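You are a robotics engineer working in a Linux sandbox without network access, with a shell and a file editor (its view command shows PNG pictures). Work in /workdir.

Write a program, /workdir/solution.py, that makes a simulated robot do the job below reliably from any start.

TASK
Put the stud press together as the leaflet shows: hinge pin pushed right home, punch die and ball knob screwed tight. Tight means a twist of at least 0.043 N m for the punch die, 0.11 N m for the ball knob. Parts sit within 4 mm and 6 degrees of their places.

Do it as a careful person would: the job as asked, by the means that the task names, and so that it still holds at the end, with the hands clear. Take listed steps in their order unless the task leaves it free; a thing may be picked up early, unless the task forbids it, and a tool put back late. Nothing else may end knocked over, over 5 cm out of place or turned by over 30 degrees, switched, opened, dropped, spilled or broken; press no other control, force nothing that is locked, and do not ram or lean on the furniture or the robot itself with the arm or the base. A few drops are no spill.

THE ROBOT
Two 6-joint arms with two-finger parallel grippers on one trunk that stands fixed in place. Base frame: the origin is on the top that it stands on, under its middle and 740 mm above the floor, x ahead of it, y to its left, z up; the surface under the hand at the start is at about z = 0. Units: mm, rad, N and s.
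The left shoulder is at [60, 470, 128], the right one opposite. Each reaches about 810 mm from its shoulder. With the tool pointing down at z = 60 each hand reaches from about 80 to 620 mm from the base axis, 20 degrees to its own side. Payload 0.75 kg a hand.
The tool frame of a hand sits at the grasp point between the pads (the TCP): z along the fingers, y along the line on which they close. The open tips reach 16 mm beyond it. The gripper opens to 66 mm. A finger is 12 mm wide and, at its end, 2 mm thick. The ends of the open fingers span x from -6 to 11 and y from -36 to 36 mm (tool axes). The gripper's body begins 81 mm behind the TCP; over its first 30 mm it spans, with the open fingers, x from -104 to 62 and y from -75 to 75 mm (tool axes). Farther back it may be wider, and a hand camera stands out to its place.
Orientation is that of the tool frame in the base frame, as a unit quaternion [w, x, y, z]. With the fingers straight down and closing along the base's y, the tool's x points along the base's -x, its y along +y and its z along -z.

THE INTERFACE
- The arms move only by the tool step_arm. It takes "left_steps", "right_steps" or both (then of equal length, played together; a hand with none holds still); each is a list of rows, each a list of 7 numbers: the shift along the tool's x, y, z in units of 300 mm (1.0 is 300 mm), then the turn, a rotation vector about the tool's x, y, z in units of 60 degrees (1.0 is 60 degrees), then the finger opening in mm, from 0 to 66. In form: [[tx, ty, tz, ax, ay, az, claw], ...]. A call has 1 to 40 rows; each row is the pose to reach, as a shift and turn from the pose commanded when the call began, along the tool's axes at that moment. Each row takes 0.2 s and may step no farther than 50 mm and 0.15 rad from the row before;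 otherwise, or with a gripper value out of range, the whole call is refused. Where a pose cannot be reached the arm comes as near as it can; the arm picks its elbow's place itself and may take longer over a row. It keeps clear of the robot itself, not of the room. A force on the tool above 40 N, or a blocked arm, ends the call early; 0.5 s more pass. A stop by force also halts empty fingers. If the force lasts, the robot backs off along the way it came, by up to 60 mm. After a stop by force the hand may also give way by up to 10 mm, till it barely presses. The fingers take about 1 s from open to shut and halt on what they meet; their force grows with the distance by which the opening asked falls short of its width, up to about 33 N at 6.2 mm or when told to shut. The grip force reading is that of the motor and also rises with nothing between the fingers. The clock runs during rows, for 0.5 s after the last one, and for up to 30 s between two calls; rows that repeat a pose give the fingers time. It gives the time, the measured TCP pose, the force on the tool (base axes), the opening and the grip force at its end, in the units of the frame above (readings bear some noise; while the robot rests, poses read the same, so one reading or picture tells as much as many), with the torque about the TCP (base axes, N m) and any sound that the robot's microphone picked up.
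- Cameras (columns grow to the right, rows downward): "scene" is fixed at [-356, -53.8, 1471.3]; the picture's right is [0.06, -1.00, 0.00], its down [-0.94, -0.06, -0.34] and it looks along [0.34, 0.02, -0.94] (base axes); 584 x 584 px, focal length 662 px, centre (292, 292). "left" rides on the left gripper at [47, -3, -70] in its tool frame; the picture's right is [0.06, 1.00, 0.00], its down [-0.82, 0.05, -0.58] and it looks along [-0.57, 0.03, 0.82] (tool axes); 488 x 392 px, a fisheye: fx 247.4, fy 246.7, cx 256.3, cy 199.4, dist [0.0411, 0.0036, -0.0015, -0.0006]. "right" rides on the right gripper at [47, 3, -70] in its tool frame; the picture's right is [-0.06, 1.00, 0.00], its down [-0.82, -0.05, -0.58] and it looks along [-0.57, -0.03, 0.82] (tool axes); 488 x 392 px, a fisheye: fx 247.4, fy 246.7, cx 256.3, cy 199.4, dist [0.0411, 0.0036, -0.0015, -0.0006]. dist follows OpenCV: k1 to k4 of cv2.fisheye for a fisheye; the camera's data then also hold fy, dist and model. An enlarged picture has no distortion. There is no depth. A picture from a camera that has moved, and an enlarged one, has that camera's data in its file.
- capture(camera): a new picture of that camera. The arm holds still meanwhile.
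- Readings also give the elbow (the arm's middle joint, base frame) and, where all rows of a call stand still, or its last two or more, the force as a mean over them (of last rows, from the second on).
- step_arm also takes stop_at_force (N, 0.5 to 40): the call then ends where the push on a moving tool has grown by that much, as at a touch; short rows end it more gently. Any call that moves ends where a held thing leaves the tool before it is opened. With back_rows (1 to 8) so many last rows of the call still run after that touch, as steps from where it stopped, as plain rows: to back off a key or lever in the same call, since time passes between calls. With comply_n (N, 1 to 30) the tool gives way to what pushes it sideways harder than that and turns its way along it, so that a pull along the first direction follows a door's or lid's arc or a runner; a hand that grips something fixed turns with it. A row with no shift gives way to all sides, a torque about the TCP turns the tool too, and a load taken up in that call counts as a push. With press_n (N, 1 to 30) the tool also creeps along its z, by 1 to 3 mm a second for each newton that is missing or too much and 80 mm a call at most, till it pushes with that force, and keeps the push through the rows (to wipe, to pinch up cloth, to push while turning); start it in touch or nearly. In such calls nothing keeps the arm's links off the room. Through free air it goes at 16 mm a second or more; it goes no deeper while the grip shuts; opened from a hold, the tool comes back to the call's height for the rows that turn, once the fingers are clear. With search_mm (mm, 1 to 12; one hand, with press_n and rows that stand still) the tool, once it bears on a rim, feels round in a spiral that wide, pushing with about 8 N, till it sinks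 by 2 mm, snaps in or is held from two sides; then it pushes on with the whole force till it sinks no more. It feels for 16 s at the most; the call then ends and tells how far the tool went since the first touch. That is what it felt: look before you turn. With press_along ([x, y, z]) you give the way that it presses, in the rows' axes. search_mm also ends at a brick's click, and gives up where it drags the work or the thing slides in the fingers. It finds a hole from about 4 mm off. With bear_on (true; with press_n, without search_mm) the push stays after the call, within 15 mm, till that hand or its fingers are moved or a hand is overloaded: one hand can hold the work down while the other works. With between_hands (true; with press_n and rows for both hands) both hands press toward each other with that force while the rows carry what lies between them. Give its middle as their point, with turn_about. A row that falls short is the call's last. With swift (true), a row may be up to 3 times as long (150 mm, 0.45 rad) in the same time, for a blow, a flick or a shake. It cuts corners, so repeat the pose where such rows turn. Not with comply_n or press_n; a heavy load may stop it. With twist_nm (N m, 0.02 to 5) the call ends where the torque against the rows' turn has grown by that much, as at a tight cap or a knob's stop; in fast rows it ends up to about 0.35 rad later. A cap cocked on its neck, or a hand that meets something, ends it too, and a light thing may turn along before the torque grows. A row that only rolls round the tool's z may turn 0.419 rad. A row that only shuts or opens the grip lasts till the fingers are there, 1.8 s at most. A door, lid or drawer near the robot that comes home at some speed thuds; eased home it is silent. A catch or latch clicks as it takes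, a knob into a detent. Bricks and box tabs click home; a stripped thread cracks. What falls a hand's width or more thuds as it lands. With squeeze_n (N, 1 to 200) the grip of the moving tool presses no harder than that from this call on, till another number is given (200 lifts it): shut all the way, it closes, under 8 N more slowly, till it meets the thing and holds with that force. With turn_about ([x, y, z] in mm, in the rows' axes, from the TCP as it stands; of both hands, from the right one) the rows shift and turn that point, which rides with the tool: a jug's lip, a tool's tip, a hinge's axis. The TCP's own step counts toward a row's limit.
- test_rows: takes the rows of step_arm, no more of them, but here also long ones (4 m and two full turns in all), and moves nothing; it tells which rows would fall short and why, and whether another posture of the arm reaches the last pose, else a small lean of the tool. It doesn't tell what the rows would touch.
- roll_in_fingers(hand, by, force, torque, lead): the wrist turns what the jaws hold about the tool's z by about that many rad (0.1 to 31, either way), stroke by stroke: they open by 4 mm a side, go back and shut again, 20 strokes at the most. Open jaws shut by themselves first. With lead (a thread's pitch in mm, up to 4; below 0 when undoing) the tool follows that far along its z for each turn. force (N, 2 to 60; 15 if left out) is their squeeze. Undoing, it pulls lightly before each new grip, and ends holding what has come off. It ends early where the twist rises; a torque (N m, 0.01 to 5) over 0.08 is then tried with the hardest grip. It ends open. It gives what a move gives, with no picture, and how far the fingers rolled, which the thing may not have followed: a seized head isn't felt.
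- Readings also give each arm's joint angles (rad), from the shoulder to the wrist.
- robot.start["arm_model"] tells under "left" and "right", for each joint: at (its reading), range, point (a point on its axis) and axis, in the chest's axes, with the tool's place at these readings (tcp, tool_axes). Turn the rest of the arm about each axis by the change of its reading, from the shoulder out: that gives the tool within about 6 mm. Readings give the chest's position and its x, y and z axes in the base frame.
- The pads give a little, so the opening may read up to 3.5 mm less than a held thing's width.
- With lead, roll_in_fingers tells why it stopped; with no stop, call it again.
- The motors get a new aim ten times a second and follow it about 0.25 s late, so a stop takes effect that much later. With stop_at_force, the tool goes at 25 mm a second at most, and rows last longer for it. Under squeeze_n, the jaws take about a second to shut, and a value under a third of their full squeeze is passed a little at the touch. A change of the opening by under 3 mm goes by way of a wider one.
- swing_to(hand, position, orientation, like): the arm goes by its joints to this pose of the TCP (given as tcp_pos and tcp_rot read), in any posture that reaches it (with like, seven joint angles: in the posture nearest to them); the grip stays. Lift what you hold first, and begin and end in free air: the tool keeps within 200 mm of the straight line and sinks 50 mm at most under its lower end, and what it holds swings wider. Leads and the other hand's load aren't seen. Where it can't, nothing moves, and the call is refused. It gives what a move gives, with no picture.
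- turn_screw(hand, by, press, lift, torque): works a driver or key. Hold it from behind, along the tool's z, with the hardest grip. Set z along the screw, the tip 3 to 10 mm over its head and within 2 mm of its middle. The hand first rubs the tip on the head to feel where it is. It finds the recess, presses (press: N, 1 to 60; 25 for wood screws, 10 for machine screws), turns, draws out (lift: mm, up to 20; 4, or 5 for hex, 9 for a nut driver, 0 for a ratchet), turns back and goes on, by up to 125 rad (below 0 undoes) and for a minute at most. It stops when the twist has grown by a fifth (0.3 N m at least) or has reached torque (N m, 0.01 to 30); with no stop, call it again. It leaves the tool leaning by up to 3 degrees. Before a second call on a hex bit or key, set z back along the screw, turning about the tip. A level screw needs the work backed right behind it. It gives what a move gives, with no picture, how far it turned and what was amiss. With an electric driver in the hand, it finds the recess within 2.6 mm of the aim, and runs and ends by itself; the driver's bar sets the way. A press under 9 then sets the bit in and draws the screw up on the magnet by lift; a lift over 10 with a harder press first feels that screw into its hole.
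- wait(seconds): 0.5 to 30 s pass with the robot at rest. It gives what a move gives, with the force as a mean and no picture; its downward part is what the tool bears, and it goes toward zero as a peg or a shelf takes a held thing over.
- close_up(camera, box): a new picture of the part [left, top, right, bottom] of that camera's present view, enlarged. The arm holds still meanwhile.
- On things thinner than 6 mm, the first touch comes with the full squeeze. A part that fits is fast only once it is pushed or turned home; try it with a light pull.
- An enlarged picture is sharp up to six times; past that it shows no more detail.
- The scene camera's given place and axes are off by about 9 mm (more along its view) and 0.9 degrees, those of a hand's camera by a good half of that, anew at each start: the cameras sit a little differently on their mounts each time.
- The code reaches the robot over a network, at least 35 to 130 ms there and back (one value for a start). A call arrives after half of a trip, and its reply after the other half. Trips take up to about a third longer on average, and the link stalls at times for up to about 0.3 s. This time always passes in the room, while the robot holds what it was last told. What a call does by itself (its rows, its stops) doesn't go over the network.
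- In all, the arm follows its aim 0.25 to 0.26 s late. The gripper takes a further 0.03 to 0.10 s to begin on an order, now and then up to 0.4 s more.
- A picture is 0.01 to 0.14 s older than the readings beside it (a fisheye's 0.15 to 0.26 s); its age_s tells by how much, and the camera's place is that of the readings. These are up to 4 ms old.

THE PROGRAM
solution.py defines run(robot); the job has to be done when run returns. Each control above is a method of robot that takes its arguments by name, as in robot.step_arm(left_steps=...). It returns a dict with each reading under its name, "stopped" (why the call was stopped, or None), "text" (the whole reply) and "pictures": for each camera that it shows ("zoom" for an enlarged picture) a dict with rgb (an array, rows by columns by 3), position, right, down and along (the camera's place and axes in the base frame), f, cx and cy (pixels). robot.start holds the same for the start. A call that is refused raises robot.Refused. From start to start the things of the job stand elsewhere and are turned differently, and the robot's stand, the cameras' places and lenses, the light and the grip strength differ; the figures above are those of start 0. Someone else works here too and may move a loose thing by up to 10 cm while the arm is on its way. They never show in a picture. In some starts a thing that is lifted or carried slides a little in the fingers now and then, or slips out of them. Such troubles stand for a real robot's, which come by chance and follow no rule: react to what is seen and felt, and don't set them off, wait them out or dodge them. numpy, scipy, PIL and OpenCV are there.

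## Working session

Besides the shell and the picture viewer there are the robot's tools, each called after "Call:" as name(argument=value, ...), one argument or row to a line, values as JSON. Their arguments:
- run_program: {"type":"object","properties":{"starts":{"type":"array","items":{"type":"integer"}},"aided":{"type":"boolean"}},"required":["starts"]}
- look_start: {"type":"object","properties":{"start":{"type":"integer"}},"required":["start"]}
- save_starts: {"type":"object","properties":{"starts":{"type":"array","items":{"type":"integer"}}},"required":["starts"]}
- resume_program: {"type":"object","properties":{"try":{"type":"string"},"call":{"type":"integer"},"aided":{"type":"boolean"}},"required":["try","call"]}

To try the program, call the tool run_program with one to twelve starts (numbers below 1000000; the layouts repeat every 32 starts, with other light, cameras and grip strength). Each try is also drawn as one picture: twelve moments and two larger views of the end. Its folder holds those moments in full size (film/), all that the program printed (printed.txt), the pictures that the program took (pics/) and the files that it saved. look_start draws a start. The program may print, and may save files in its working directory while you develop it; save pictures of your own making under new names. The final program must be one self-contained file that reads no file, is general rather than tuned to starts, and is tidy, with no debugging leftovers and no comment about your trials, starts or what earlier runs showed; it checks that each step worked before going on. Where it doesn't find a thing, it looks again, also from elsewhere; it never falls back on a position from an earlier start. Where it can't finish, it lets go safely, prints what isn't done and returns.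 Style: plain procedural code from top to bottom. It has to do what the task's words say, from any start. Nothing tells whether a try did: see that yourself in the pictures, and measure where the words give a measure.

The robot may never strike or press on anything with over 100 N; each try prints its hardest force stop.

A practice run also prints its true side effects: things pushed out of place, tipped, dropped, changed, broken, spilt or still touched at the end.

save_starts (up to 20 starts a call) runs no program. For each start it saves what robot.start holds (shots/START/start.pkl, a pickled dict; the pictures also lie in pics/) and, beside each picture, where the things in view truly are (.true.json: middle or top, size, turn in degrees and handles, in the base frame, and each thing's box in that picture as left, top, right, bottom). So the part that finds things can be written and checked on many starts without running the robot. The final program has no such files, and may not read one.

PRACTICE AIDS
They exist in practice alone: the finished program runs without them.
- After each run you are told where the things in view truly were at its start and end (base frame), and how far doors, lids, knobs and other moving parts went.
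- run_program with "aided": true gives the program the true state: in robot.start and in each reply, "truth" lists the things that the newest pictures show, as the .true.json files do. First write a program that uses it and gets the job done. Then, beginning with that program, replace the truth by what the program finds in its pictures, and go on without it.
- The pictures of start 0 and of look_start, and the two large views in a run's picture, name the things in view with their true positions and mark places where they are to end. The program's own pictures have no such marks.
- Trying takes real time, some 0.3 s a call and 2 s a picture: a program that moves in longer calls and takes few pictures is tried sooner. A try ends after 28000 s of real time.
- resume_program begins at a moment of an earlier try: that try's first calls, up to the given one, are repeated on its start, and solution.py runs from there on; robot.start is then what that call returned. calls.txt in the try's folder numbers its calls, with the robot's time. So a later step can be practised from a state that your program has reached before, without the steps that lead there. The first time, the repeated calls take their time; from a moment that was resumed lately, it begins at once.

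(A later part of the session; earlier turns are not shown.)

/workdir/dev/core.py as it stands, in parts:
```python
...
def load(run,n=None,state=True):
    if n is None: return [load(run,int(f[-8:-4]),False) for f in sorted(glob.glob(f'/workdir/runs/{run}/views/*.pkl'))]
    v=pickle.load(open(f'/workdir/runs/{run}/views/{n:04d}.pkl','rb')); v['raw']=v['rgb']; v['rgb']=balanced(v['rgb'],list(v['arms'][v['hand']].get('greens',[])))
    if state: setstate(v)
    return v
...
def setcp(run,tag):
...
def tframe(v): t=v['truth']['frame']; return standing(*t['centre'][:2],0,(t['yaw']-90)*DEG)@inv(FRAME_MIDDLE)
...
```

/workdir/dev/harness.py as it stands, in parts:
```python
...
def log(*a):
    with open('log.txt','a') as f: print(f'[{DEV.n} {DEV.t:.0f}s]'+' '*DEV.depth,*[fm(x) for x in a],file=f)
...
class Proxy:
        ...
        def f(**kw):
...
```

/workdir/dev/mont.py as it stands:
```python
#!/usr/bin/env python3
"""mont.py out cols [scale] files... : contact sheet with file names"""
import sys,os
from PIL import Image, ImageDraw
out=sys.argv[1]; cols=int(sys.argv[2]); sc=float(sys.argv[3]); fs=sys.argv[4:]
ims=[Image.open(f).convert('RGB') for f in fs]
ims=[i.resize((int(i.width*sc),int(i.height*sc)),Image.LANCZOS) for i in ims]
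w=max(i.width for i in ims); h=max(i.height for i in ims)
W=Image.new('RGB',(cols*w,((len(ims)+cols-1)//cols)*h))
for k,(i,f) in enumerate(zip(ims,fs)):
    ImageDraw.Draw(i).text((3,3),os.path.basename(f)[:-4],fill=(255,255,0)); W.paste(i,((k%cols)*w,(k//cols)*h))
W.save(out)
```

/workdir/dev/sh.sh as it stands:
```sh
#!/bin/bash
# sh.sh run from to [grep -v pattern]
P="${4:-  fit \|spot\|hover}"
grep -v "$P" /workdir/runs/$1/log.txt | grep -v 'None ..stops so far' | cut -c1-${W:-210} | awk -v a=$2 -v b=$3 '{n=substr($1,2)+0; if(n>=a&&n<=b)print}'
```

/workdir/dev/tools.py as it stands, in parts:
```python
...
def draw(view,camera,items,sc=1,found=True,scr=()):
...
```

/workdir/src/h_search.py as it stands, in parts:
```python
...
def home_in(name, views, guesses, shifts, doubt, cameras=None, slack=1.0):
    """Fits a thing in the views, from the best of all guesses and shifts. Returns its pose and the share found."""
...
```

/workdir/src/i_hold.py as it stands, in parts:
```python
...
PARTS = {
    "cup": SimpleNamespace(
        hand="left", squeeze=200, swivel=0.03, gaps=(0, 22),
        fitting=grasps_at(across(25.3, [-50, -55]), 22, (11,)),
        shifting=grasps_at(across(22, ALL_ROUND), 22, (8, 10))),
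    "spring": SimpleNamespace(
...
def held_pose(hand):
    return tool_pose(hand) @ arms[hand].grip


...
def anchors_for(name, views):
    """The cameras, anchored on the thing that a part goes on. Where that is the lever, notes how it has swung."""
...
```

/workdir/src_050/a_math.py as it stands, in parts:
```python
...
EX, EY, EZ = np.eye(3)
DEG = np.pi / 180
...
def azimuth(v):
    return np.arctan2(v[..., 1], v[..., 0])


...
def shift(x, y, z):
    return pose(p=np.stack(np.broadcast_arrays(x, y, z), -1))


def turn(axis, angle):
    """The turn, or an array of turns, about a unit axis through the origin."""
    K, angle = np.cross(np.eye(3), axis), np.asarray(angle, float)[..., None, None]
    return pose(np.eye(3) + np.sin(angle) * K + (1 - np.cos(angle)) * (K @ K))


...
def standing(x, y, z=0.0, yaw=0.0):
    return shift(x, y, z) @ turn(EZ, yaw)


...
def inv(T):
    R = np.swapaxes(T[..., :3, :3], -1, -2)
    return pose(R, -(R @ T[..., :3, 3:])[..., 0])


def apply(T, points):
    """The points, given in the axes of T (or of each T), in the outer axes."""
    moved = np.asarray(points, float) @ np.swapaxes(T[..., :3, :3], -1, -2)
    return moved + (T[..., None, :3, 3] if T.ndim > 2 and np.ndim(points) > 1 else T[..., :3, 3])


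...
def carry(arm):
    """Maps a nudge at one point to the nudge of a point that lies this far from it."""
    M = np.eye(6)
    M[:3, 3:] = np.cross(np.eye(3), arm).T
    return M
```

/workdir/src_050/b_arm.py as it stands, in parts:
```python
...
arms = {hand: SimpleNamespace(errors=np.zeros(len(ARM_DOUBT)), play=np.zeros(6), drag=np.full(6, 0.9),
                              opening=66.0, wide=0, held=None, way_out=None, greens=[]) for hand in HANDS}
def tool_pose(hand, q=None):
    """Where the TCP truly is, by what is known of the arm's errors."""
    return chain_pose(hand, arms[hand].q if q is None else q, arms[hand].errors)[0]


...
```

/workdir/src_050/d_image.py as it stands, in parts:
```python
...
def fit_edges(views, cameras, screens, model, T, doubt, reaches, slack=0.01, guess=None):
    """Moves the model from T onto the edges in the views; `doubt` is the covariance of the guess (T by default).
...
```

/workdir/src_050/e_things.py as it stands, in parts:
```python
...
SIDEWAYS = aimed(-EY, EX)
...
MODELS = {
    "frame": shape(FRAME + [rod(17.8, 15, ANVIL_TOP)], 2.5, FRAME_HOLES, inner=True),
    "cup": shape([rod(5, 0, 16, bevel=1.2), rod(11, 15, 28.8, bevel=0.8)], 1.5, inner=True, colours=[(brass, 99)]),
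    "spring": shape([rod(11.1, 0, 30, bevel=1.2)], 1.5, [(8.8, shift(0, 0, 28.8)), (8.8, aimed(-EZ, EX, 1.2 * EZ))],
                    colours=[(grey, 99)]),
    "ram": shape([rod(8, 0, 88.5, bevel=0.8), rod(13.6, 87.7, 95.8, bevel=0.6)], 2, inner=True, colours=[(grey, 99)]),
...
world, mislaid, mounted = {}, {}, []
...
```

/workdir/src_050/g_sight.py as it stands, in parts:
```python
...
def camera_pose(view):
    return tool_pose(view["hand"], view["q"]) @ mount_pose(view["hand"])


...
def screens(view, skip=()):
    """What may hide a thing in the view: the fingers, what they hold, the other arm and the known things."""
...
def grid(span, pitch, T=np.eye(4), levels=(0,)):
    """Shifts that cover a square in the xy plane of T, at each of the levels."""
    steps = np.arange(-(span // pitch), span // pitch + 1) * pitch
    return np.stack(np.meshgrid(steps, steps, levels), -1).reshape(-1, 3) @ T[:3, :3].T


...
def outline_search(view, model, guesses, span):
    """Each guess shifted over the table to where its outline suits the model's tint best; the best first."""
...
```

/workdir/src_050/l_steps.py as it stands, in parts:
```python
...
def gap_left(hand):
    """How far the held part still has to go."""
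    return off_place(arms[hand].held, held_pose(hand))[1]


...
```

View /tmp/m.png

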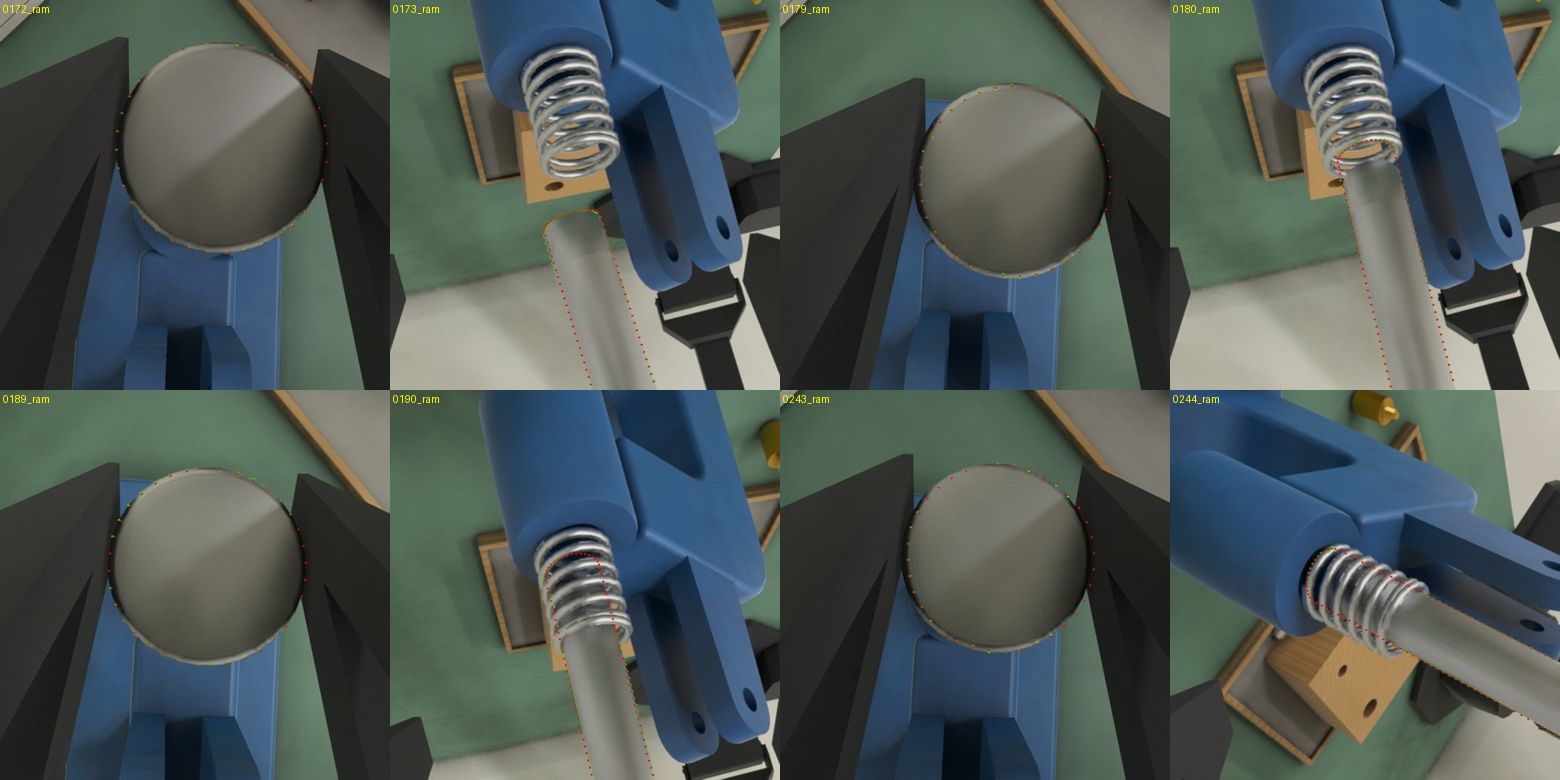

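```bash
cd /workdir; cat dev/regauge.py; cat src/d_image.py | sed -n 95,198p
```

```text
exec(open('/workdir/dev/core.py').read())
import re
def cases(names):
  for run in sorted(glob.glob('runs/049_*')+glob.glob('runs/05*_*')):
    run=run[5:]
    if not os.path.exists(f'runs/{run}/cp_frame.pkl'): continue
    L=open(f'runs/{run}/log.txt').read().split('\n'); c={}
    for i,l in enumerate(L):
        m=re.search(r' gauge (\w+) aside',l) or re.search(r'SETBACK the (\w+) cannot be made',l)
        if not m or m.group(1) not in names: continue
        name=m.group(1); c[name]=c.get(name,0)+1
        if c[name]>3: continue
        ns=[eval(re.search(r'fit \w+ (\[.*?\])',x).group(1)) for x in L[i-3:i] if f'fit {name}' in x][-1]
        yield run,name,ns
def replay(run,name,ns):
    setcp(run,'frame'); V=[load(run,n) for n in ns]
    mounted[:]=[n for n in PLACES if n in world and off_place(n,world[n])[0]<8 and abs(off_place(n,world[n])[1])<5]
    hand=[h for h in HANDS if arms[h].held==name][0]
    try: gauge(hand,V)
    except Setback: return None
    t=V[-1]['truth']; TF=inv(tframe(V[-1]))
    return apply(inv(world['frame'])@held_pose(hand),MODELS[name]['middle'])-apply(TF,t[name]['centre'])
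if __name__=='__main__':
    E={}
    for run,name,ns in cases(sys.argv[1].split(',')):
        t0=time.time(); e=replay(run,name,ns); E.setdefault(name,[]).append((run,ns,e,time.time()-t0))
    for name,l in E.items():
        e=np.array([x[2] for x in l if x[2] is not None]); med=np.median(e,0)
        print(name,len(l),'median',med.round(1),'rms',np.sqrt(((e-med)**2).mean(0)).round(2),'t',round(np.mean([x[3] for x in l]),2))
        for x in l:
            if x[2] is None or norm(x[2]-med)>2: print('   ',x[0],x[1],None if x[2] is None else (x[2]-med).round(1))

def find_edges(view, uv, normal, reach, tint):
    """Looks along each normal for an edge: its distance in pixels and how sure it is.

    With a tint, the edge must lead from that colour to another; else any contrast will do.
    """
    steps = np.arange(-reach - 3, reach + 3.1, 0.5)
    along = np.stack([-normal[:, 1], normal[:, 0]], 1)[:, None]
    line = uv[:, None] + steps[:, None] * normal[:, None]
    sides = [sample(view["rgb"], line + k * along) for k in (-1.2, 0, 1.2)]
    colour = sum(sides) / 3
    slope = norm(colour[:, 7:-5] - colour[:, 5:-7])
    askew = norm(sides[0] - sides[2])[:, 6:-6] / 2.4
    level = colour.mean(2)[:, 6:-6] + 30
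    score = ramp(slope / level, 0.015, 0.2) * ramp(askew / (slope + 1e-3), 0.9, 0.4)
    if tint:
        share = tint(colour)
        score = np.sqrt(score) * np.maximum(share[:, 2:-10] - share[:, 10:-2], 0)
    peak = (slope >= np.roll(slope, 1, 1)) & (slope > np.roll(slope, -1, 1))
    peak[:, [0, -1]] = False
    score = score * peak * in_picture(view, line[:, 6:-6])
    steps, rows = steps[6:-6], np.arange(len(uv))
    strength = slope / (slope.max(1, keepdims=True) + 1e-6)
    best = np.argmax(score * (0.5 + strength) * np.exp(-0.7 * (steps / reach) ** 2), 1).clip(1, len(steps) - 2)
    a, b, c = slope[rows, best - 1], slope[rows, best], slope[rows, best + 1]
    return steps[best] + 0.25 * np.clip((a - c) / np.minimum(a - 2 * b + c, -1e-6), -1, 1), score[rows, best]


def edge_terms(view, camera, model, T, reach, screens=()):
    """How the model at T misses the picture's edges: pixels, their rate per nudge of T, sureness."""
    eye = camera[:3, 3]
    points, along, out = contour(model, apply(inv(T), eye))
    points, along, out = apply(T, points), along @ T[:3, :3].T, out @ T[:3, :3].T
    back = inv(camera)
    uv = project(view, apply(back, points))
    keep = in_picture(view, uv) & (ray_depth(screens, eye, points) > 0.99)
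    points, along, out, uv = points[keep], along[keep], out[keep], uv[keep]
    if not len(points):
        return np.zeros(0), np.zeros((0, 6)), np.zeros(0), uv
    run = project(view, apply(back, points + 0.1 * along)) - uv
    step = (project(view, apply(back, points + 0.1 * out)) - uv) / 0.1
    normal = unit(np.stack([-run[:, 1], run[:, 0]], 1))
    gain = np.sum(normal * step, 1)
    normal *= np.sign(gain)[:, None]
    miss, sure = find_edges(view, uv, normal, reach, model.get("tint"))
    rate = np.abs(gain)[:, None] * np.hstack([out, np.cross(points - T[:3, 3], out)])
    return miss, rate, sure, uv + normal * miss[:, None]


def pixels_per_mm(view, camera, point):
    return view["lens"]["f"] / norm(point - camera[:3, 3])


def fit_edges(views, cameras, screens, model, T, doubt, reaches, slack=0.01, guess=None):
    """Moves the model from T onto the edges in the views; `doubt` is the covariance of the guess (T by default).

    Edges are sought within each of the `reaches` (mm) in turn; each camera may be off by its `slack` (mm).
    Returns the pose, the information that the edges gave and the share of the outline found.
    """
    count, guess = len(views), T if guess is None else guess
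    belief = np.diag(np.append(np.zeros(6), np.repeat(np.ones(count) / slack, 3) ** 2))
    belief[:6, :6] = np.linalg.inv(doubt)
    own = np.zeros((count, 3))
    for reach in reaches:
        rows = []
        for k, (view, camera) in enumerate(zip(views, cameras)):
            scale = pixels_per_mm(view, camera, apply(T, model["middle"]))
            pixels = int(np.clip(reach * scale, 2, 24) + 0.5)
            miss, rate, sure, _ = edge_terms(view, camera, model, shift(*own[k]) @ T, pixels, screens[k])
            noise = max(0.5, pixels / 6, 0.12 * scale)
            rate = np.hstack([rate, np.kron(np.eye(count)[k], rate[:, :3])])
            trust = sure * min(1.0, 40 / max(1, sure.sum()))
            rows.append(np.column_stack([miss / noise, sure, trust, rate / noise]))
        rows = np.vstack(rows)
        miss, sure, trust, rate = *rows.T[:3], rows[:, 3:]
        pull, step = belief @ np.append(offset(T, guess), -own), np.zeros(len(belief))
        for width in (2.5, 1.5, 1.0, 1.0):
            weight = trust / (1 + ((miss - rate @ step) / width) ** 2) ** 1.5
            known = (rate * weight[:, None]).T @ rate + belief
            step = np.linalg.solve(known, rate.T @ (weight * miss) + pull)
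        T, own = nudge(T, step[:6]), own + step[6:].reshape(-1, 3)
    gained = known[:6, :6] - belief[:6, :6] - known[:6, 6:] @ np.linalg.solve(known[6:, 6:], known[6:, :6])
    found = (sure > 0.15) & (np.abs(miss - rate @ step) < 2.4)
    return T, gained, found.sum() / max(len(miss), 12)


def edge_layers(rgb, spread, heed=1.0):
    """For twelve directions of the normal, how clear an edge lies within `spread` pixels."""
    level = np.log(rgb + 25)
    gx, gy = cv2.Sobel(level, -1, 1, 0, scale=0.125), cv2.Sobel(level, -1, 0, 1, scale=0.125)
    c, s = (gx * gx - gy * gy) @ np.ones(3, np.float32), (gx * gy) @ np.full(3, 2, np.float32)
    power = np.hypot(c, s) + 1e-6
    strength = heed * np.sqrt(ramp(np.sqrt(power), 0.02, 0.16)) / power ** 3
    disc = cv2.getStructuringElement(cv2.MORPH_ELLIPSE, (2 * spread + 1,) * 2)
    layers = []
    for x, y, _ in heading(np.arange(12) * np.pi / 6).tolist():
        agreeing = np.maximum(c * x + s * y, 0)
        layer = cv2.dilate(strength * agreeing * agreeing * agreeing, disc)
        layers.append(cv2.blur(layer, (spread // 2 * 2 + 1,) * 2))
    return np.array(layers) - 0.7 * np.mean(layers, 0)


def layer_of(normal):
    return np.round(azimuth(normal) * 12 / np.pi).astype(int) % 12
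```

```bash
cd /workdir; cat > /tmp/r1.py <<'E'
# replays the whole chain of ram gauges of each take; prints the axial error against the truth
exec(open('/workdir/dev/core.py').read())
import re
MODE=sys.argv[1]
def gauge2(hand, views, swivel=None):
    arm, tool = arms[hand], tool_pose(hand)
    anchors, swivel = anchors_for(arm.held, views), swivel or PARTS[arm.held].swivel
    axes = carry(tool[:3, :3] @ (arm.sure_grip[:3, 3] - 6 * EZ)) @ np.kron(np.eye(2), tool[:3, :3])
    doubt = axes @ np.diag([2.2, 1.3, 1.7, 0.002, swivel, 0.004]) ** 2 @ axes.T
    if MODE!='old' and arm.held=='ram' and gap_left(hand)<100:
        P=np.diag([1,1,float(MODE),1,1,1]); doubt=P@doubt@P
    pivot, fits = tool @ shift(0, 0, 8), []
    for span, steps in ((4, (0, -1, 1)), (14, (0, -1, 1, -2, 2, -3.2, 3.2, -5, 5))):
        turns = turn(EY, 0.7 * swivel * np.array(steps if swivel > 0.01 else [0]))
        guesses = pivot @ turns @ inv(pivot) @ tool @ arm.sure_grip
        shifts = grid(span, 1.3, tool @ SIDEWAYS, (-1.3, 0, 1.3))
        if MODE!='old' and gap_left(hand)<100: shifts=shifts[np.abs(shifts[:,2])<span*float(MODE)]
        fits.append(home_in(arm.held, views, guesses, shifts, doubt * (span / 4) ** 2, *anchors))
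        if fits[0][1] > 0.75:
            break
    T, share = fits[-1] if fits[-1][1] > fits[0][1] + 0.1 else fits[0]
    arm.grip = arm.sure_grip = inv(tool) @ T
    return share
E=[]
for run in sorted(glob.glob('runs/049_*')+glob.glob('runs/050_*'))[int(sys.argv[2])::int(sys.argv[3])]:
    run=run[5:]
    if not os.path.exists(f'runs/{run}/cp_spring.pkl'): continue
    L=open(f'runs/{run}/log.txt').read().split('\n'); grip=None; out=[]
    for i,l in enumerate(L):
        if '>> take left ram' in l: grip=None; out.append('|'); c=0
        if ' gauge ram aside' not in l: continue
        c+=1
        if c>5: continue
        ns=[eval(re.search(r'fit \w+ (\[.*?\])',x).group(1)) for x in L[i-3:i] if 'fit ram' in x][-1]
        setcp(run,'spring'); V=[load(run,n) for n in ns]
        if grip is not None: arms['left'].grip=arms['left'].sure_grip=grip
        sh=gauge2('left',V); grip=arms['left'].grip
        t=V[-1]['truth']; TF=inv(tframe(V[-1]))
        e=apply(inv(world['frame'])@held_pose('left'),MODELS['ram']['middle'])-apply(TF,t['ram']['centre']); E.append(e)
        out.append(f"{e[2]:.1f}")
    print(run,' '.join(out),flush=True)
E=np.array(E); print(MODE,np.median(E,0).round(2),np.sqrt(((E-np.median(E,0))**2).mean(0)).round(2))
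E
(python3 /tmp/r1.py old 0 1 > /tmp/r_old.txt &  python3 /tmp/r1.py 0.2 0 1 > /tmp/r_new.txt; wait); paste /tmp/r_old.txt /tmp/r_new.txt | column -t -s$'\t'
```

```text
bash: column: command not found
```

```bash
paste -d'\n' /tmp/r_old.txt /tmp/r_new.txt
```

```text
049_start1 | 0.4 0.2
049_start1 | 0.4 1.2
049_start10 | 0.5 -0.3 0.7 0.1 -0.6
049_start10 | 0.5 -0.2 -0.2 0.1 -0.7
049_start11 | 0.2 -0.6
049_start11 | 0.2 -0.3
049_start12 | 0.2 0.6 0.7
049_start12 | 0.2 0.5 0.5
049_start13 | -1.4 1.1 0.7 1.3
049_start13 | -1.4 -1.4 -1.3 0.5
049_start15 | -0.0 0.7
049_start15 | -0.0 0.6
049_start2 | | 1.2 0.8 1.1 0.4 0.0
049_start2 | | 1.2 0.8 1.0 0.7 0.1
049_start4 | 0.5 0.3 1.3
049_start4 | 0.5 0.2 1.1
049_start6 | -1.8 0.3 -0.3 -4.7
049_start6 | -1.8 -1.9 -0.4 -4.7
049_start7 | 0.9 0.6
049_start7 | 0.9 0.7
049_start8 | | 0.6 -0.6 0.3 0.3
049_start8 | | 0.6 -0.5 -0.0 0.6
049_start9 | 0.8 0.8
049_start9 | 0.8 0.7
050_start0 | 0.2 0.3
050_start0 | 0.2 0.3
050_start11 | 1.3 -0.9 0.4 -1.0 -1.3
050_start11 | 1.3 0.6 0.5 -0.2 -0.8
050_start14 | 0.6 0.3 -0.5 0.0 -1.1
050_start14 | 0.6 0.7 0.4 0.1 -1.1
050_start3 | 0.0 -0.5 -0.3 -0.0 0.3
050_start3 | 0.0 0.4 -0.3 0.1 0.1
050_start33 | 0.4 2.2
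050_start33 | 0.4 -0.2
050_start34 | 0.4 -0.1
050_start34 | 0.4 0.7
050_start36 | 0.4 -0.1 1.0
050_start36 | 0.4 -0.2 -1.0
050_start38 | 0.3 -2.1 -3.3 | 1.0 -2.7 -4.2 | -0.2 0.4 -3.4 -3.1 -2.5
050_start38 | 0.3 -0.3 -3.3 | 1.0 1.3 1.1 | -0.2 0.3 -0.9 -1.6 -1.2
050_start42 | 0.0 0.1
050_start42 | 0.0 0.2
050_start44 | -0.9 -1.3 -2.4
050_start44 | -0.9 0.3 -4.3
050_start47 | 0.4 0.5
050_start47 | 0.4 6.7
050_start5 | 0.2 -0.6 -1.9 -0.2 0.7
050_start5 | 0.2 -0.4 -1.3 -0.7 0.2
old [-0.21  0.06  0.21] [0.74 0.56 1.33]
0.2 [-0.12  0.06  0.21] [0.8  0.62 1.31]
```

```bash
cd /workdir; sed -i 's/shifts=shifts\[np.abs(shifts\[:,2\])<span\*float(MODE)\]/shifts=shifts*(1,1,float(MODE))/' /tmp/r1.py; (python3 /tmp/r1.py 0.1 0 1 > /tmp/r_a.txt &  python3 /tmp/r1.py 0.04 0 1 > /tmp/r_b.txt; wait); paste -d'\n' /tmp/r_a.txt /tmp/r_b.txt | grep "start38\|start47\|start44\|start6\|start13\|^0\.\|start5"; grep -n "def screens" -A14 src/*.py
```

```text
049_start13 | -1.4 -1.3 -1.2 0.1
049_start13 | -1.4 -1.1 -1.0 -1.3
049_start6 | -1.8 -1.8 -0.6 -4.6
049_start6 | -1.8 -1.8 -1.7 -3.0
050_start38 | 0.3 0.1 0.4 | 1.0 0.9 0.9 | -0.2 0.2 -0.5 -0.4 -0.2
050_start38 | 0.3 -0.1 0.1 | 1.0 0.8 0.7 | -0.2 0.2 -0.5 -0.6 -0.3
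050_start44 | -0.9 -0.3 -2.2
050_start44 | -0.9 -1.0 -1.5
050_start47 | 0.4 5.4
050_start47 | 0.4 5.4
050_start5 | 0.2 0.2 -0.6 -0.4 0.4
050_start5 | 0.2 0.5 -0.5 -0.5 0.4
0.1 [-0.16  0.06  0.24] [0.69 0.59 1.04]
0.04 [-0.19  0.06  0.33] [0.64 0.56 0.98]
src/g_sight.py:100:def screens(view, skip=()):
src/g_sight.py-101-    """What may hide a thing in the view: the fingers, what they hold, the other arm and the known things."""
src/g_sight.py-102-    arm, solids = arms[view["hand"]], finger_solids(view["gap"])
src/g_sight.py-103-    if arm.held and arm.held not in skip:
src/g_sight.py-104-        solids += placed(MODELS[arm.held]["solids"], arm.grip)
src/g_sight.py-105-    solids = placed(solids, tool_pose(view["hand"], view["q"])) + ROOM[2:]
src/g_sight.py-106-    for name, T in world.items():
src/g_sight.py-107-        if name not in skip:
src/g_sight.py-108-            solids += placed(MODELS[name]["solids"], T)
src/g_sight.py-109-    return solids + arm_solids(other(view["hand"]), skip)
src/g_sight.py-110-
src/g_sight.py-111-
src/g_sight.py-112-def outline_score(view, camera, tinted, model, T, shifts, reach):
src/g_sight.py-113-    """For T moved by each shift: how much more of the tint lies just inside its outline than outside."""
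src/g_sight.py-114-    points, _, out = contour(model, apply(inv(T), camera[:3, 3]))
```

```bash
cd /workdir; cat src/g_sight.py; W=200 dev/sh.sh 050_start11 0 100 | head -40
```

```text
# ---------------------------------------------------------------- looking, and learning the arms' errors

CAMERA = shift(47, 0, -70) @ turn(EY, -35 * DEG) @ turn(EZ, np.pi / 2)
ARM_NOISE = np.diag([0.25] * 3 + [0.0012] * 3) ** 2
survey = SimpleNamespace(sightings=[], stands=[], doubt=np.diag(np.tile(ARM_DOUBT, 2) ** 2))


def as_view(hand, picture):
    """A picture with the posture in which it was taken."""
    arm = arms[hand]
    told = pose(np.stack([picture["right"], picture["down"], picture["along"]], 1), picture["position"])
    lens = {key: picture[key] for key in ("f", "fy", "cx", "cy", "dist", "model") if key in picture}
    if not hasattr(arm, "mount"):
        arm.mount = inv(ideal_pose(hand, arm.q)) @ pose(rotation(rotvec(told)), told[:3, 3])
        arm.lens, arm.size = lens, np.array(picture["rgb"].shape[1::-1])
    return dict(rgb=balanced(picture["rgb"], arm.greens), lens=lens, hand=hand, q=arm.q, gap=arm.gap)


def snap(hand):
    return as_view(hand, link.robot.capture(camera=hand)["pictures"][hand])


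def zoom(hand, points, radius):
    """An enlarged picture of the balls round the points."""
    arm = arms[hand]
    X = apply(inv(tool_pose(hand) @ mount_pose(hand)), np.atleast_2d(points))
    uv, reach = project(dict(lens=arm.lens), X), arm.lens["f"] * radius / norm(X)[:, None]
    low, high = (uv - reach).min(0), (uv + reach).max(0)
    half = np.clip(max(high - low) / 2, 42, 190)
    middle = np.clip((low + high) / 2, half, arm.size - half)
    box = np.round([*middle - half, *middle + half]).tolist()
    return as_view(hand, link.robot.close_up(camera=hand, box=box)["pictures"]["zoom"])


def mount_pose(hand):
    return nudge(arms[hand].mount, arms[hand].errors[-6:])


def camera_pose(view):
    return tool_pose(view["hand"], view["q"]) @ mount_pose(view["hand"])


def camera_rates(view, point):
    """The camera's pose, and how each of the arm's errors moves a point that it sees."""
    T, rates = chain_pose(view["hand"], view["q"], arms[view["hand"]].errors)
    camera = T @ mount_pose(view["hand"])
    from_camera = carry(point - camera[:3, 3])
    rates = np.hstack([carry(point - T[:3, 3]) @ rates, from_camera @ np.kron(np.eye(2), T[:3, :3])])
    both = np.zeros((6, len(survey.doubt)))
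    first = HANDS.index(view["hand"]) * len(ARM_DOUBT)
    both[:, first:first + len(ARM_DOUBT)] = rates
    return camera, both, from_camera @ ARM_NOISE @ from_camera.T


def stand_rates(index):
    """How x, y and yaw of one of the frame's stands move it."""
    rates = np.zeros((6, len(survey.doubt)))
    rates[[0, 1, 5], 2 * len(ARM_DOUBT) + 3 * index + np.arange(3)] = 1
    return rates


def new_stand(T, mm, rad):
    """Notes that the frame now stands near T."""
    survey.stands.append(np.array([T[0, 3], T[1, 3], azimuth(T[:3, 0])]))
    survey.doubt = np.pad(survey.doubt, (0, 3))
    survey.doubt[-3:, -3:] = np.diag([mm, mm, rad]) ** 2
    note_frame(standing(T[0, 3], T[1, 3], 0, azimuth(T[:3, 0])))


def adjust():
    """Finds the errors of both arms and the frame's stands that explain all sightings best."""
    belief = 1 / np.append(np.tile(ARM_DOUBT, 2), [100, 100, 1] * len(survey.stands)) ** 2
    for _ in range(4):
        A = np.diag(belief)
        b = -belief * np.pad(np.append(*(arms[hand].errors for hand in HANDS)), (0, 3 * len(survey.stands)))
        for seen in survey.sightings:
            x, y, yaw = survey.stands[seen["stand"]]
            T = standing(x, y, 0, yaw)
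            camera, rates, noise = camera_rates(seen, T[:3, 3])
            rates = stand_rates(seen["stand"]) - rates
            miss = offset(T, camera @ seen["pose"])
            weight = np.linalg.solve(np.eye(6) + seen["gained"] @ noise, seen["gained"])
            weight = weight / (1 + seen.get("misfit", 0) / 30)
            A, b = A + rates.T @ weight @ rates, b + rates.T @ weight @ miss
            seen["terms"] = rates, miss, weight
        survey.doubt = np.linalg.inv(A)
        step = survey.doubt @ b
        for seen in survey.sightings:
            rates, miss, weight = seen.pop("terms")
            seen["misfit"] = (miss - rates @ step) @ weight @ (miss - rates @ step)
        for hand, part in zip(HANDS, step[:2 * len(ARM_DOUBT)].reshape(2, -1)):
            arms[hand].errors = arms[hand].errors + part
        survey.stands = list(survey.stands + step[2 * len(ARM_DOUBT):].reshape(-1, 3))
    x, y, yaw = survey.stands[-1]
    note_frame(standing(x, y, 0, yaw))


def screens(view, skip=()):
    """What may hide a thing in the view: the fingers, what they hold, the other arm and the known things."""
    arm, solids = arms[view["hand"]], finger_solids(view["gap"])
    if arm.held and arm.held not in skip:
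        solids += placed(MODELS[arm.held]["solids"], arm.grip)
    solids = placed(solids, tool_pose(view["hand"], view["q"])) + ROOM[2:]
    for name, T in world.items():
        if name not in skip:
            solids += placed(MODELS[name]["solids"], T)
    return solids + arm_solids(other(view["hand"]), skip)


def outline_score(view, camera, tinted, model, T, shifts, reach):
    """For T moved by each shift: how much more of the tint lies just inside its outline than outside."""
    points, _, out = contour(model, apply(inv(T), camera[:3, 3]))
    every = len(points) // 100 + 1
    points, out = apply(T, points[::every]), out[::every] @ T[:3, :3].T
    sides = points + shifts[:, None] + np.reshape([-reach, reach], (2, 1, 1, 1)) * out
    uv = project(view, apply(inv(camera), sides.reshape(-1, 3)).reshape(sides.shape))
    inside, outside = sample(tinted, uv)
    return np.mean((inside - outside) * in_picture(view, uv[1]), -1)


def grid(span, pitch, T=np.eye(4), levels=(0,)):
    """Shifts that cover a square in the xy plane of T, at each of the levels."""
    steps = np.arange(-(span // pitch), span // pitch + 1) * pitch
    return np.stack(np.meshgrid(steps, steps, levels), -1).reshape(-1, 3) @ T[:3, :3].T


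def facing(camera, point):
    """A pose whose xy plane lies across the camera's line of sight to the point."""
    return aimed(point - camera[:3, 3], (0.3, 0.5, 0.7))


def outline_search(view, model, guesses, span):
    """Each guess shifted over the table to where its outline suits the model's tint best; the best first."""
    camera, tinted = camera_pose(view), cv2.GaussianBlur(model["tint"](view["rgb"]), (0, 0), 2.0)
    found = []
    for T in guesses:
        for shifts, reach in ((grid(span, 10), 6.3), (grid(16, 4), 4.3)):
            scores = outline_score(view, camera, tinted, model, T, shifts, reach)
            T = moved(T, *shifts[scores.argmax()])
        found.append((scores.max(), T))
    return [T for _, T in sorted(found, key=lambda item: -item[0])]


def fit_frame(view, T):
    """Fits the frame's outline in the view, starting from T. Returns a sighting."""
    camera, rates, noise = camera_rates(view, T[:3, 3])
    rates = stand_rates(len(survey.stands) - 1) - rates
    doubt = 2 * (rates @ survey.doubt @ rates.T + noise)
    middle = apply(T, (-40, 0, 100))
    spread = np.sqrt(np.trace((carry(middle - T[:3, 3]) @ doubt @ carry(middle - T[:3, 3]).T)[:3, :3]))
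    if spread > 4:
        shifts = grid(min(2 * spread, 45), 3, facing(camera, middle))
        tinted = cv2.GaussianBlur(blue(view["rgb"]), (0, 0), 1.5)
        T = moved(T, *shifts[outline_score(view, camera, tinted, FRAME_OUTLINE, T, shifts, 4).argmax()])
    reaches = [reach for reach in (11, 8, 6, 6, 4) if reach < 2 * spread + 3] + [3, 2.5, 1.5]
    T, gained, share = fit_edges([view], [camera], [screens(view, ["frame"])], FRAME_OUTLINE, T, doubt, reaches)
    miss = offset(world["frame"], T)
    surprise = miss @ gained @ np.linalg.solve(np.eye(6) + doubt @ gained, miss)
    return dict(hand=view["hand"], q=view["q"], pose=inv(camera) @ T, gained=gained, share=share,
                stand=len(survey.stands) - 1, good=share > 0.6 and surprise < 25)


def sight_frame(view):
    """Learns from the frame's outline in the view. Tells whether it was where it should be."""
    seen = fit_frame(view, world["frame"])
    if seen["good"]:
        survey.sightings.append(seen)
        adjust()
    return seen["good"]


def search_frame(view, guesses, span):
    """Looks for the frame round the guesses and, if it is there, takes that as its stand."""
    new_stand(guesses[0], 20, 0.12)
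    fits = []
    for T in outline_search(view, FRAME_OUTLINE, guesses, span)[:6]:
        world["frame"] = T
        fits.append((fit_frame(view, T), T))
    seen, T = max(fits, key=lambda fit: fit[0]["share"] * fit[0]["good"])
    survey.stands[-1][:] = T[0, 3], T[1, 3], azimuth(T[:3, 0])
    if seen["good"] and seen["share"] > 0.7:
        survey.sightings.append(seen)
        adjust()
        return True
    del world["frame"]
    return False


def viewpoints(hand, target, distances, elevations, count=300, above=6.0):
    """Random tool poses whose camera shows the target so many degrees above its axis, and what each costs."""
    dice = link.dice
    rise = dice.uniform(*elevations, count) * DEG
    away = heading(dice.uniform(-np.pi, np.pi, count)) * np.cos(rise)[:, None] + np.outer(np.sin(rise), EZ)
    away[:, :2] += 0.3 * unit(SHOULDER[hand] - target)[..., :2] * np.cos(rise)[:, None]
    eyes = target + unit(away) * dice.uniform(*distances, (count, 1))
    poses = aimed(target - eyes, dice.normal(size=(count, 3)), eyes) @ turn(EX, -above * DEG) @ inv(CAMERA)
    cost = rate_poses(hand, poses[:, None], surroundings(hand), load=load_of(hand), want=30, need=20)
    cost += 1.5 * np.abs(rough_joints(hand, poses) - arms[hand].q).max(1)
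    return poses[np.isfinite(cost)], cost[np.isfinite(cost)]


def study_frame(hand, count):
    """Looks at the frame from the sides that tell most about the arm's errors. Tells how often it fitted."""
    fitted = 0
    for _ in range(count):
        middle = apply(world["frame"], (-40, 0, 100))
        poses, cost = viewpoints(hand, middle, (230, 300), (10, 65))
        for i, T in enumerate(poses):
            _, rates, noise = camera_rates(dict(hand=hand, q=rough_joints(hand, T)), middle)
            rates = stand_rates(len(survey.stands) - 1) - rates
            cost[i] -= 2.5 * np.linalg.slogdet(rates @ survey.doubt @ rates.T + 2 * noise)[1]
        go_to_best(hand, poses, cost, rest=2)
        fitted += sight_frame(snap(hand))
    return fitted


def find_frame(hand):
    """Looks at the middle of the table, from one side after another, until the frame is found."""
    world.pop("frame", None)
    guesses = standing(200, 0, 0, np.arange(0, 360, 10) * DEG) @ inv(FRAME_MIDDLE)
    for _ in range(6):
        go_to_best(hand, *viewpoints(hand, np.array([200, 0, 90]), (330, 380), (30, 50)), rest=2)
        if search_frame(snap(hand), guesses, 140):
            return
    raise Setback("the frame was not found")


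def find_leaflet():
    """Finds the leaflet's stand, so that the arms can keep clear of it."""
    model, guesses = MODELS["leaflet"], standing(350, 0, 0, np.arange(-20, 21, 4) * DEG)
    doubt = np.diag([10, 10, 1, 0.005, 0.005, 0.05]) ** 2
    for hand in HANDS * 3:
        poses, cost = viewpoints(hand, np.array([400, 0, 120]), (400, 480), (30, 60), 600, 12)
        go_to_best(hand, poses, cost + 0.05 * np.abs((poses @ CAMERA)[:, :2, 3] - (80, 0)).sum(1), rest=2)
        view = snap(hand)
        park(hand)
        fits = [fit_edges([view], [camera_pose(view)], [screens(view)], model, T, doubt, (12, 8, 6, 4, 3), 1.5)
                for T in outline_search(view, model, guesses, 170)[:3]]
        T, _, share = max(fits, key=lambda fit: fit[2])
        if share > 0.6:
            world["leaflet"] = T
            return
    raise Setback("the leaflet was not found")
[3 5s] search_frame [True, 0.87, [262.1, 54.4], 179.6]
[48 130s] !!! SETBACK the leaflet was not found whole>look_round>look_round>find_leaflet>_sb
[48 130s] >> clear_hands
[52 135s] search_frame [True, 0.8, [255.8, 52.9], 179.46]
[84 211s] >> seek left ['die tray', 'cup', 'spring', 'ram', 'punch', 'pin'] [150, 230, 0]
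[93 239s] >> seek right ['lever tray', 'lever', 'knob'] [130, -210, 0]
[100 259s] left offs [-0.3, 0.1, 0.4, 2.6, 0.1, -1.4] mount [2.0, 0.9, 2.9, 0.1, -0.2, -0.0] frame err [1.6, 2.2, 0.4] [(0.87, 2.0), (0.71, 1.0), (0.9, 1.6), (0.86, 0.6), (0.89, 0.6), (0.82, 0.3), (0.
[100 259s] right offs [0.2, 0.4, 0.2, 0.8, -1.8, -1.8] mount [0.4, 1.1, -1.8, 0.1, -0.0, -0.1] frame err [1.6, 2.2, 0.4] [(0.82, 1.4), (0.83, 5.8), (0.95, 4.5), (0.85, 3.3), (0.93, 0.7), (0.81, 0.7), 
[100 259s] CHECKPOINT seen call 100 real 351 cpu 40
[100 259s] >> set_frame
[100 259s]  plan_frame [[180.0, 15.0, 0.0], 130.62, []]
[100 259s]  >> drag_frame [-75.6, -38.3, 0.0]
```

```bash
cd /workdir; cat > /tmp/l1.py <<'E'
exec(open('/workdir/dev/core.py').read())
run='050_start11'
ns=sorted(int(f[-8:-4]) for f in glob.glob(f'runs/{run}/views/*.pkl'))
ns=[n for n in ns if 28<n<50 or 78<n<85]
model, guesses = MODELS["leaflet"], standing(350, 0, 0, np.arange(-20, 21, 4) * DEG)
doubt = np.diag([10, 10, 1, 0.005, 0.005, 0.05]) ** 2
ims=[]
for n in ns:
    view=load(run,n)
    fits = [fit_edges([view], [camera_pose(view)], [screens(view)], model, T, doubt, (12, 8, 6, 4, 3), 1.5) for T in outline_search(view, model, guesses, 170)[:3]]
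    T,_,share=max(fits,key=lambda f:f[2]); print(n,view['hand'],round(share,2),T[:2,3].round(),azimuth(T[:3,0])/DEG,view['truth'].get('leaflet',{}).get('centre'),view['truth'].get('leaflet',{}).get('yaw'))
    cv2.imwrite(f'/tmp/lf{n}.jpg',draw(view,camera_pose(view),[(model,T)],1,scr=screens(view)))
E
python3 /tmp/l1.py; python3 dev/mont.py /tmp/m.png 4 0.8 /tmp/lf*.jpg
```

```text
29 right 0.59 [366.  79.] -0.006212319486845632 [460.0, 75.0, 133.0] -91.0
32 left 0.58 [366.  78.] -0.18496035545967604 [460.0, 75.0, 133.0] -91.0
35 right 0.49 [365.  79.] -0.04965802863028293 [460.0, 75.0, 133.0] -91.0
38 left 0.54 [364.  80.] -0.20112816957593677 [460.0, 75.0, 133.0] -91.0
41 right 0.59 [365.  79.] -0.008788547479574324 [460.0, 75.0, 133.0] -91.0
44 left 0.53 [365.  79.] -0.1392971568315558 [460.0, 75.0, 133.0] -91.0
47 right 0.56 [365.  78.] -0.14463067969718607 [460.0, 75.0, 133.0] -91.0
80 left 0.51 [366.  79.] -0.16854901743721462 [460.0, 75.0, 133.0] -91.0
83 right 0.67 [366.  78.] -0.20604858914308602 [460.0, 75.0, 133.0] -91.0
```

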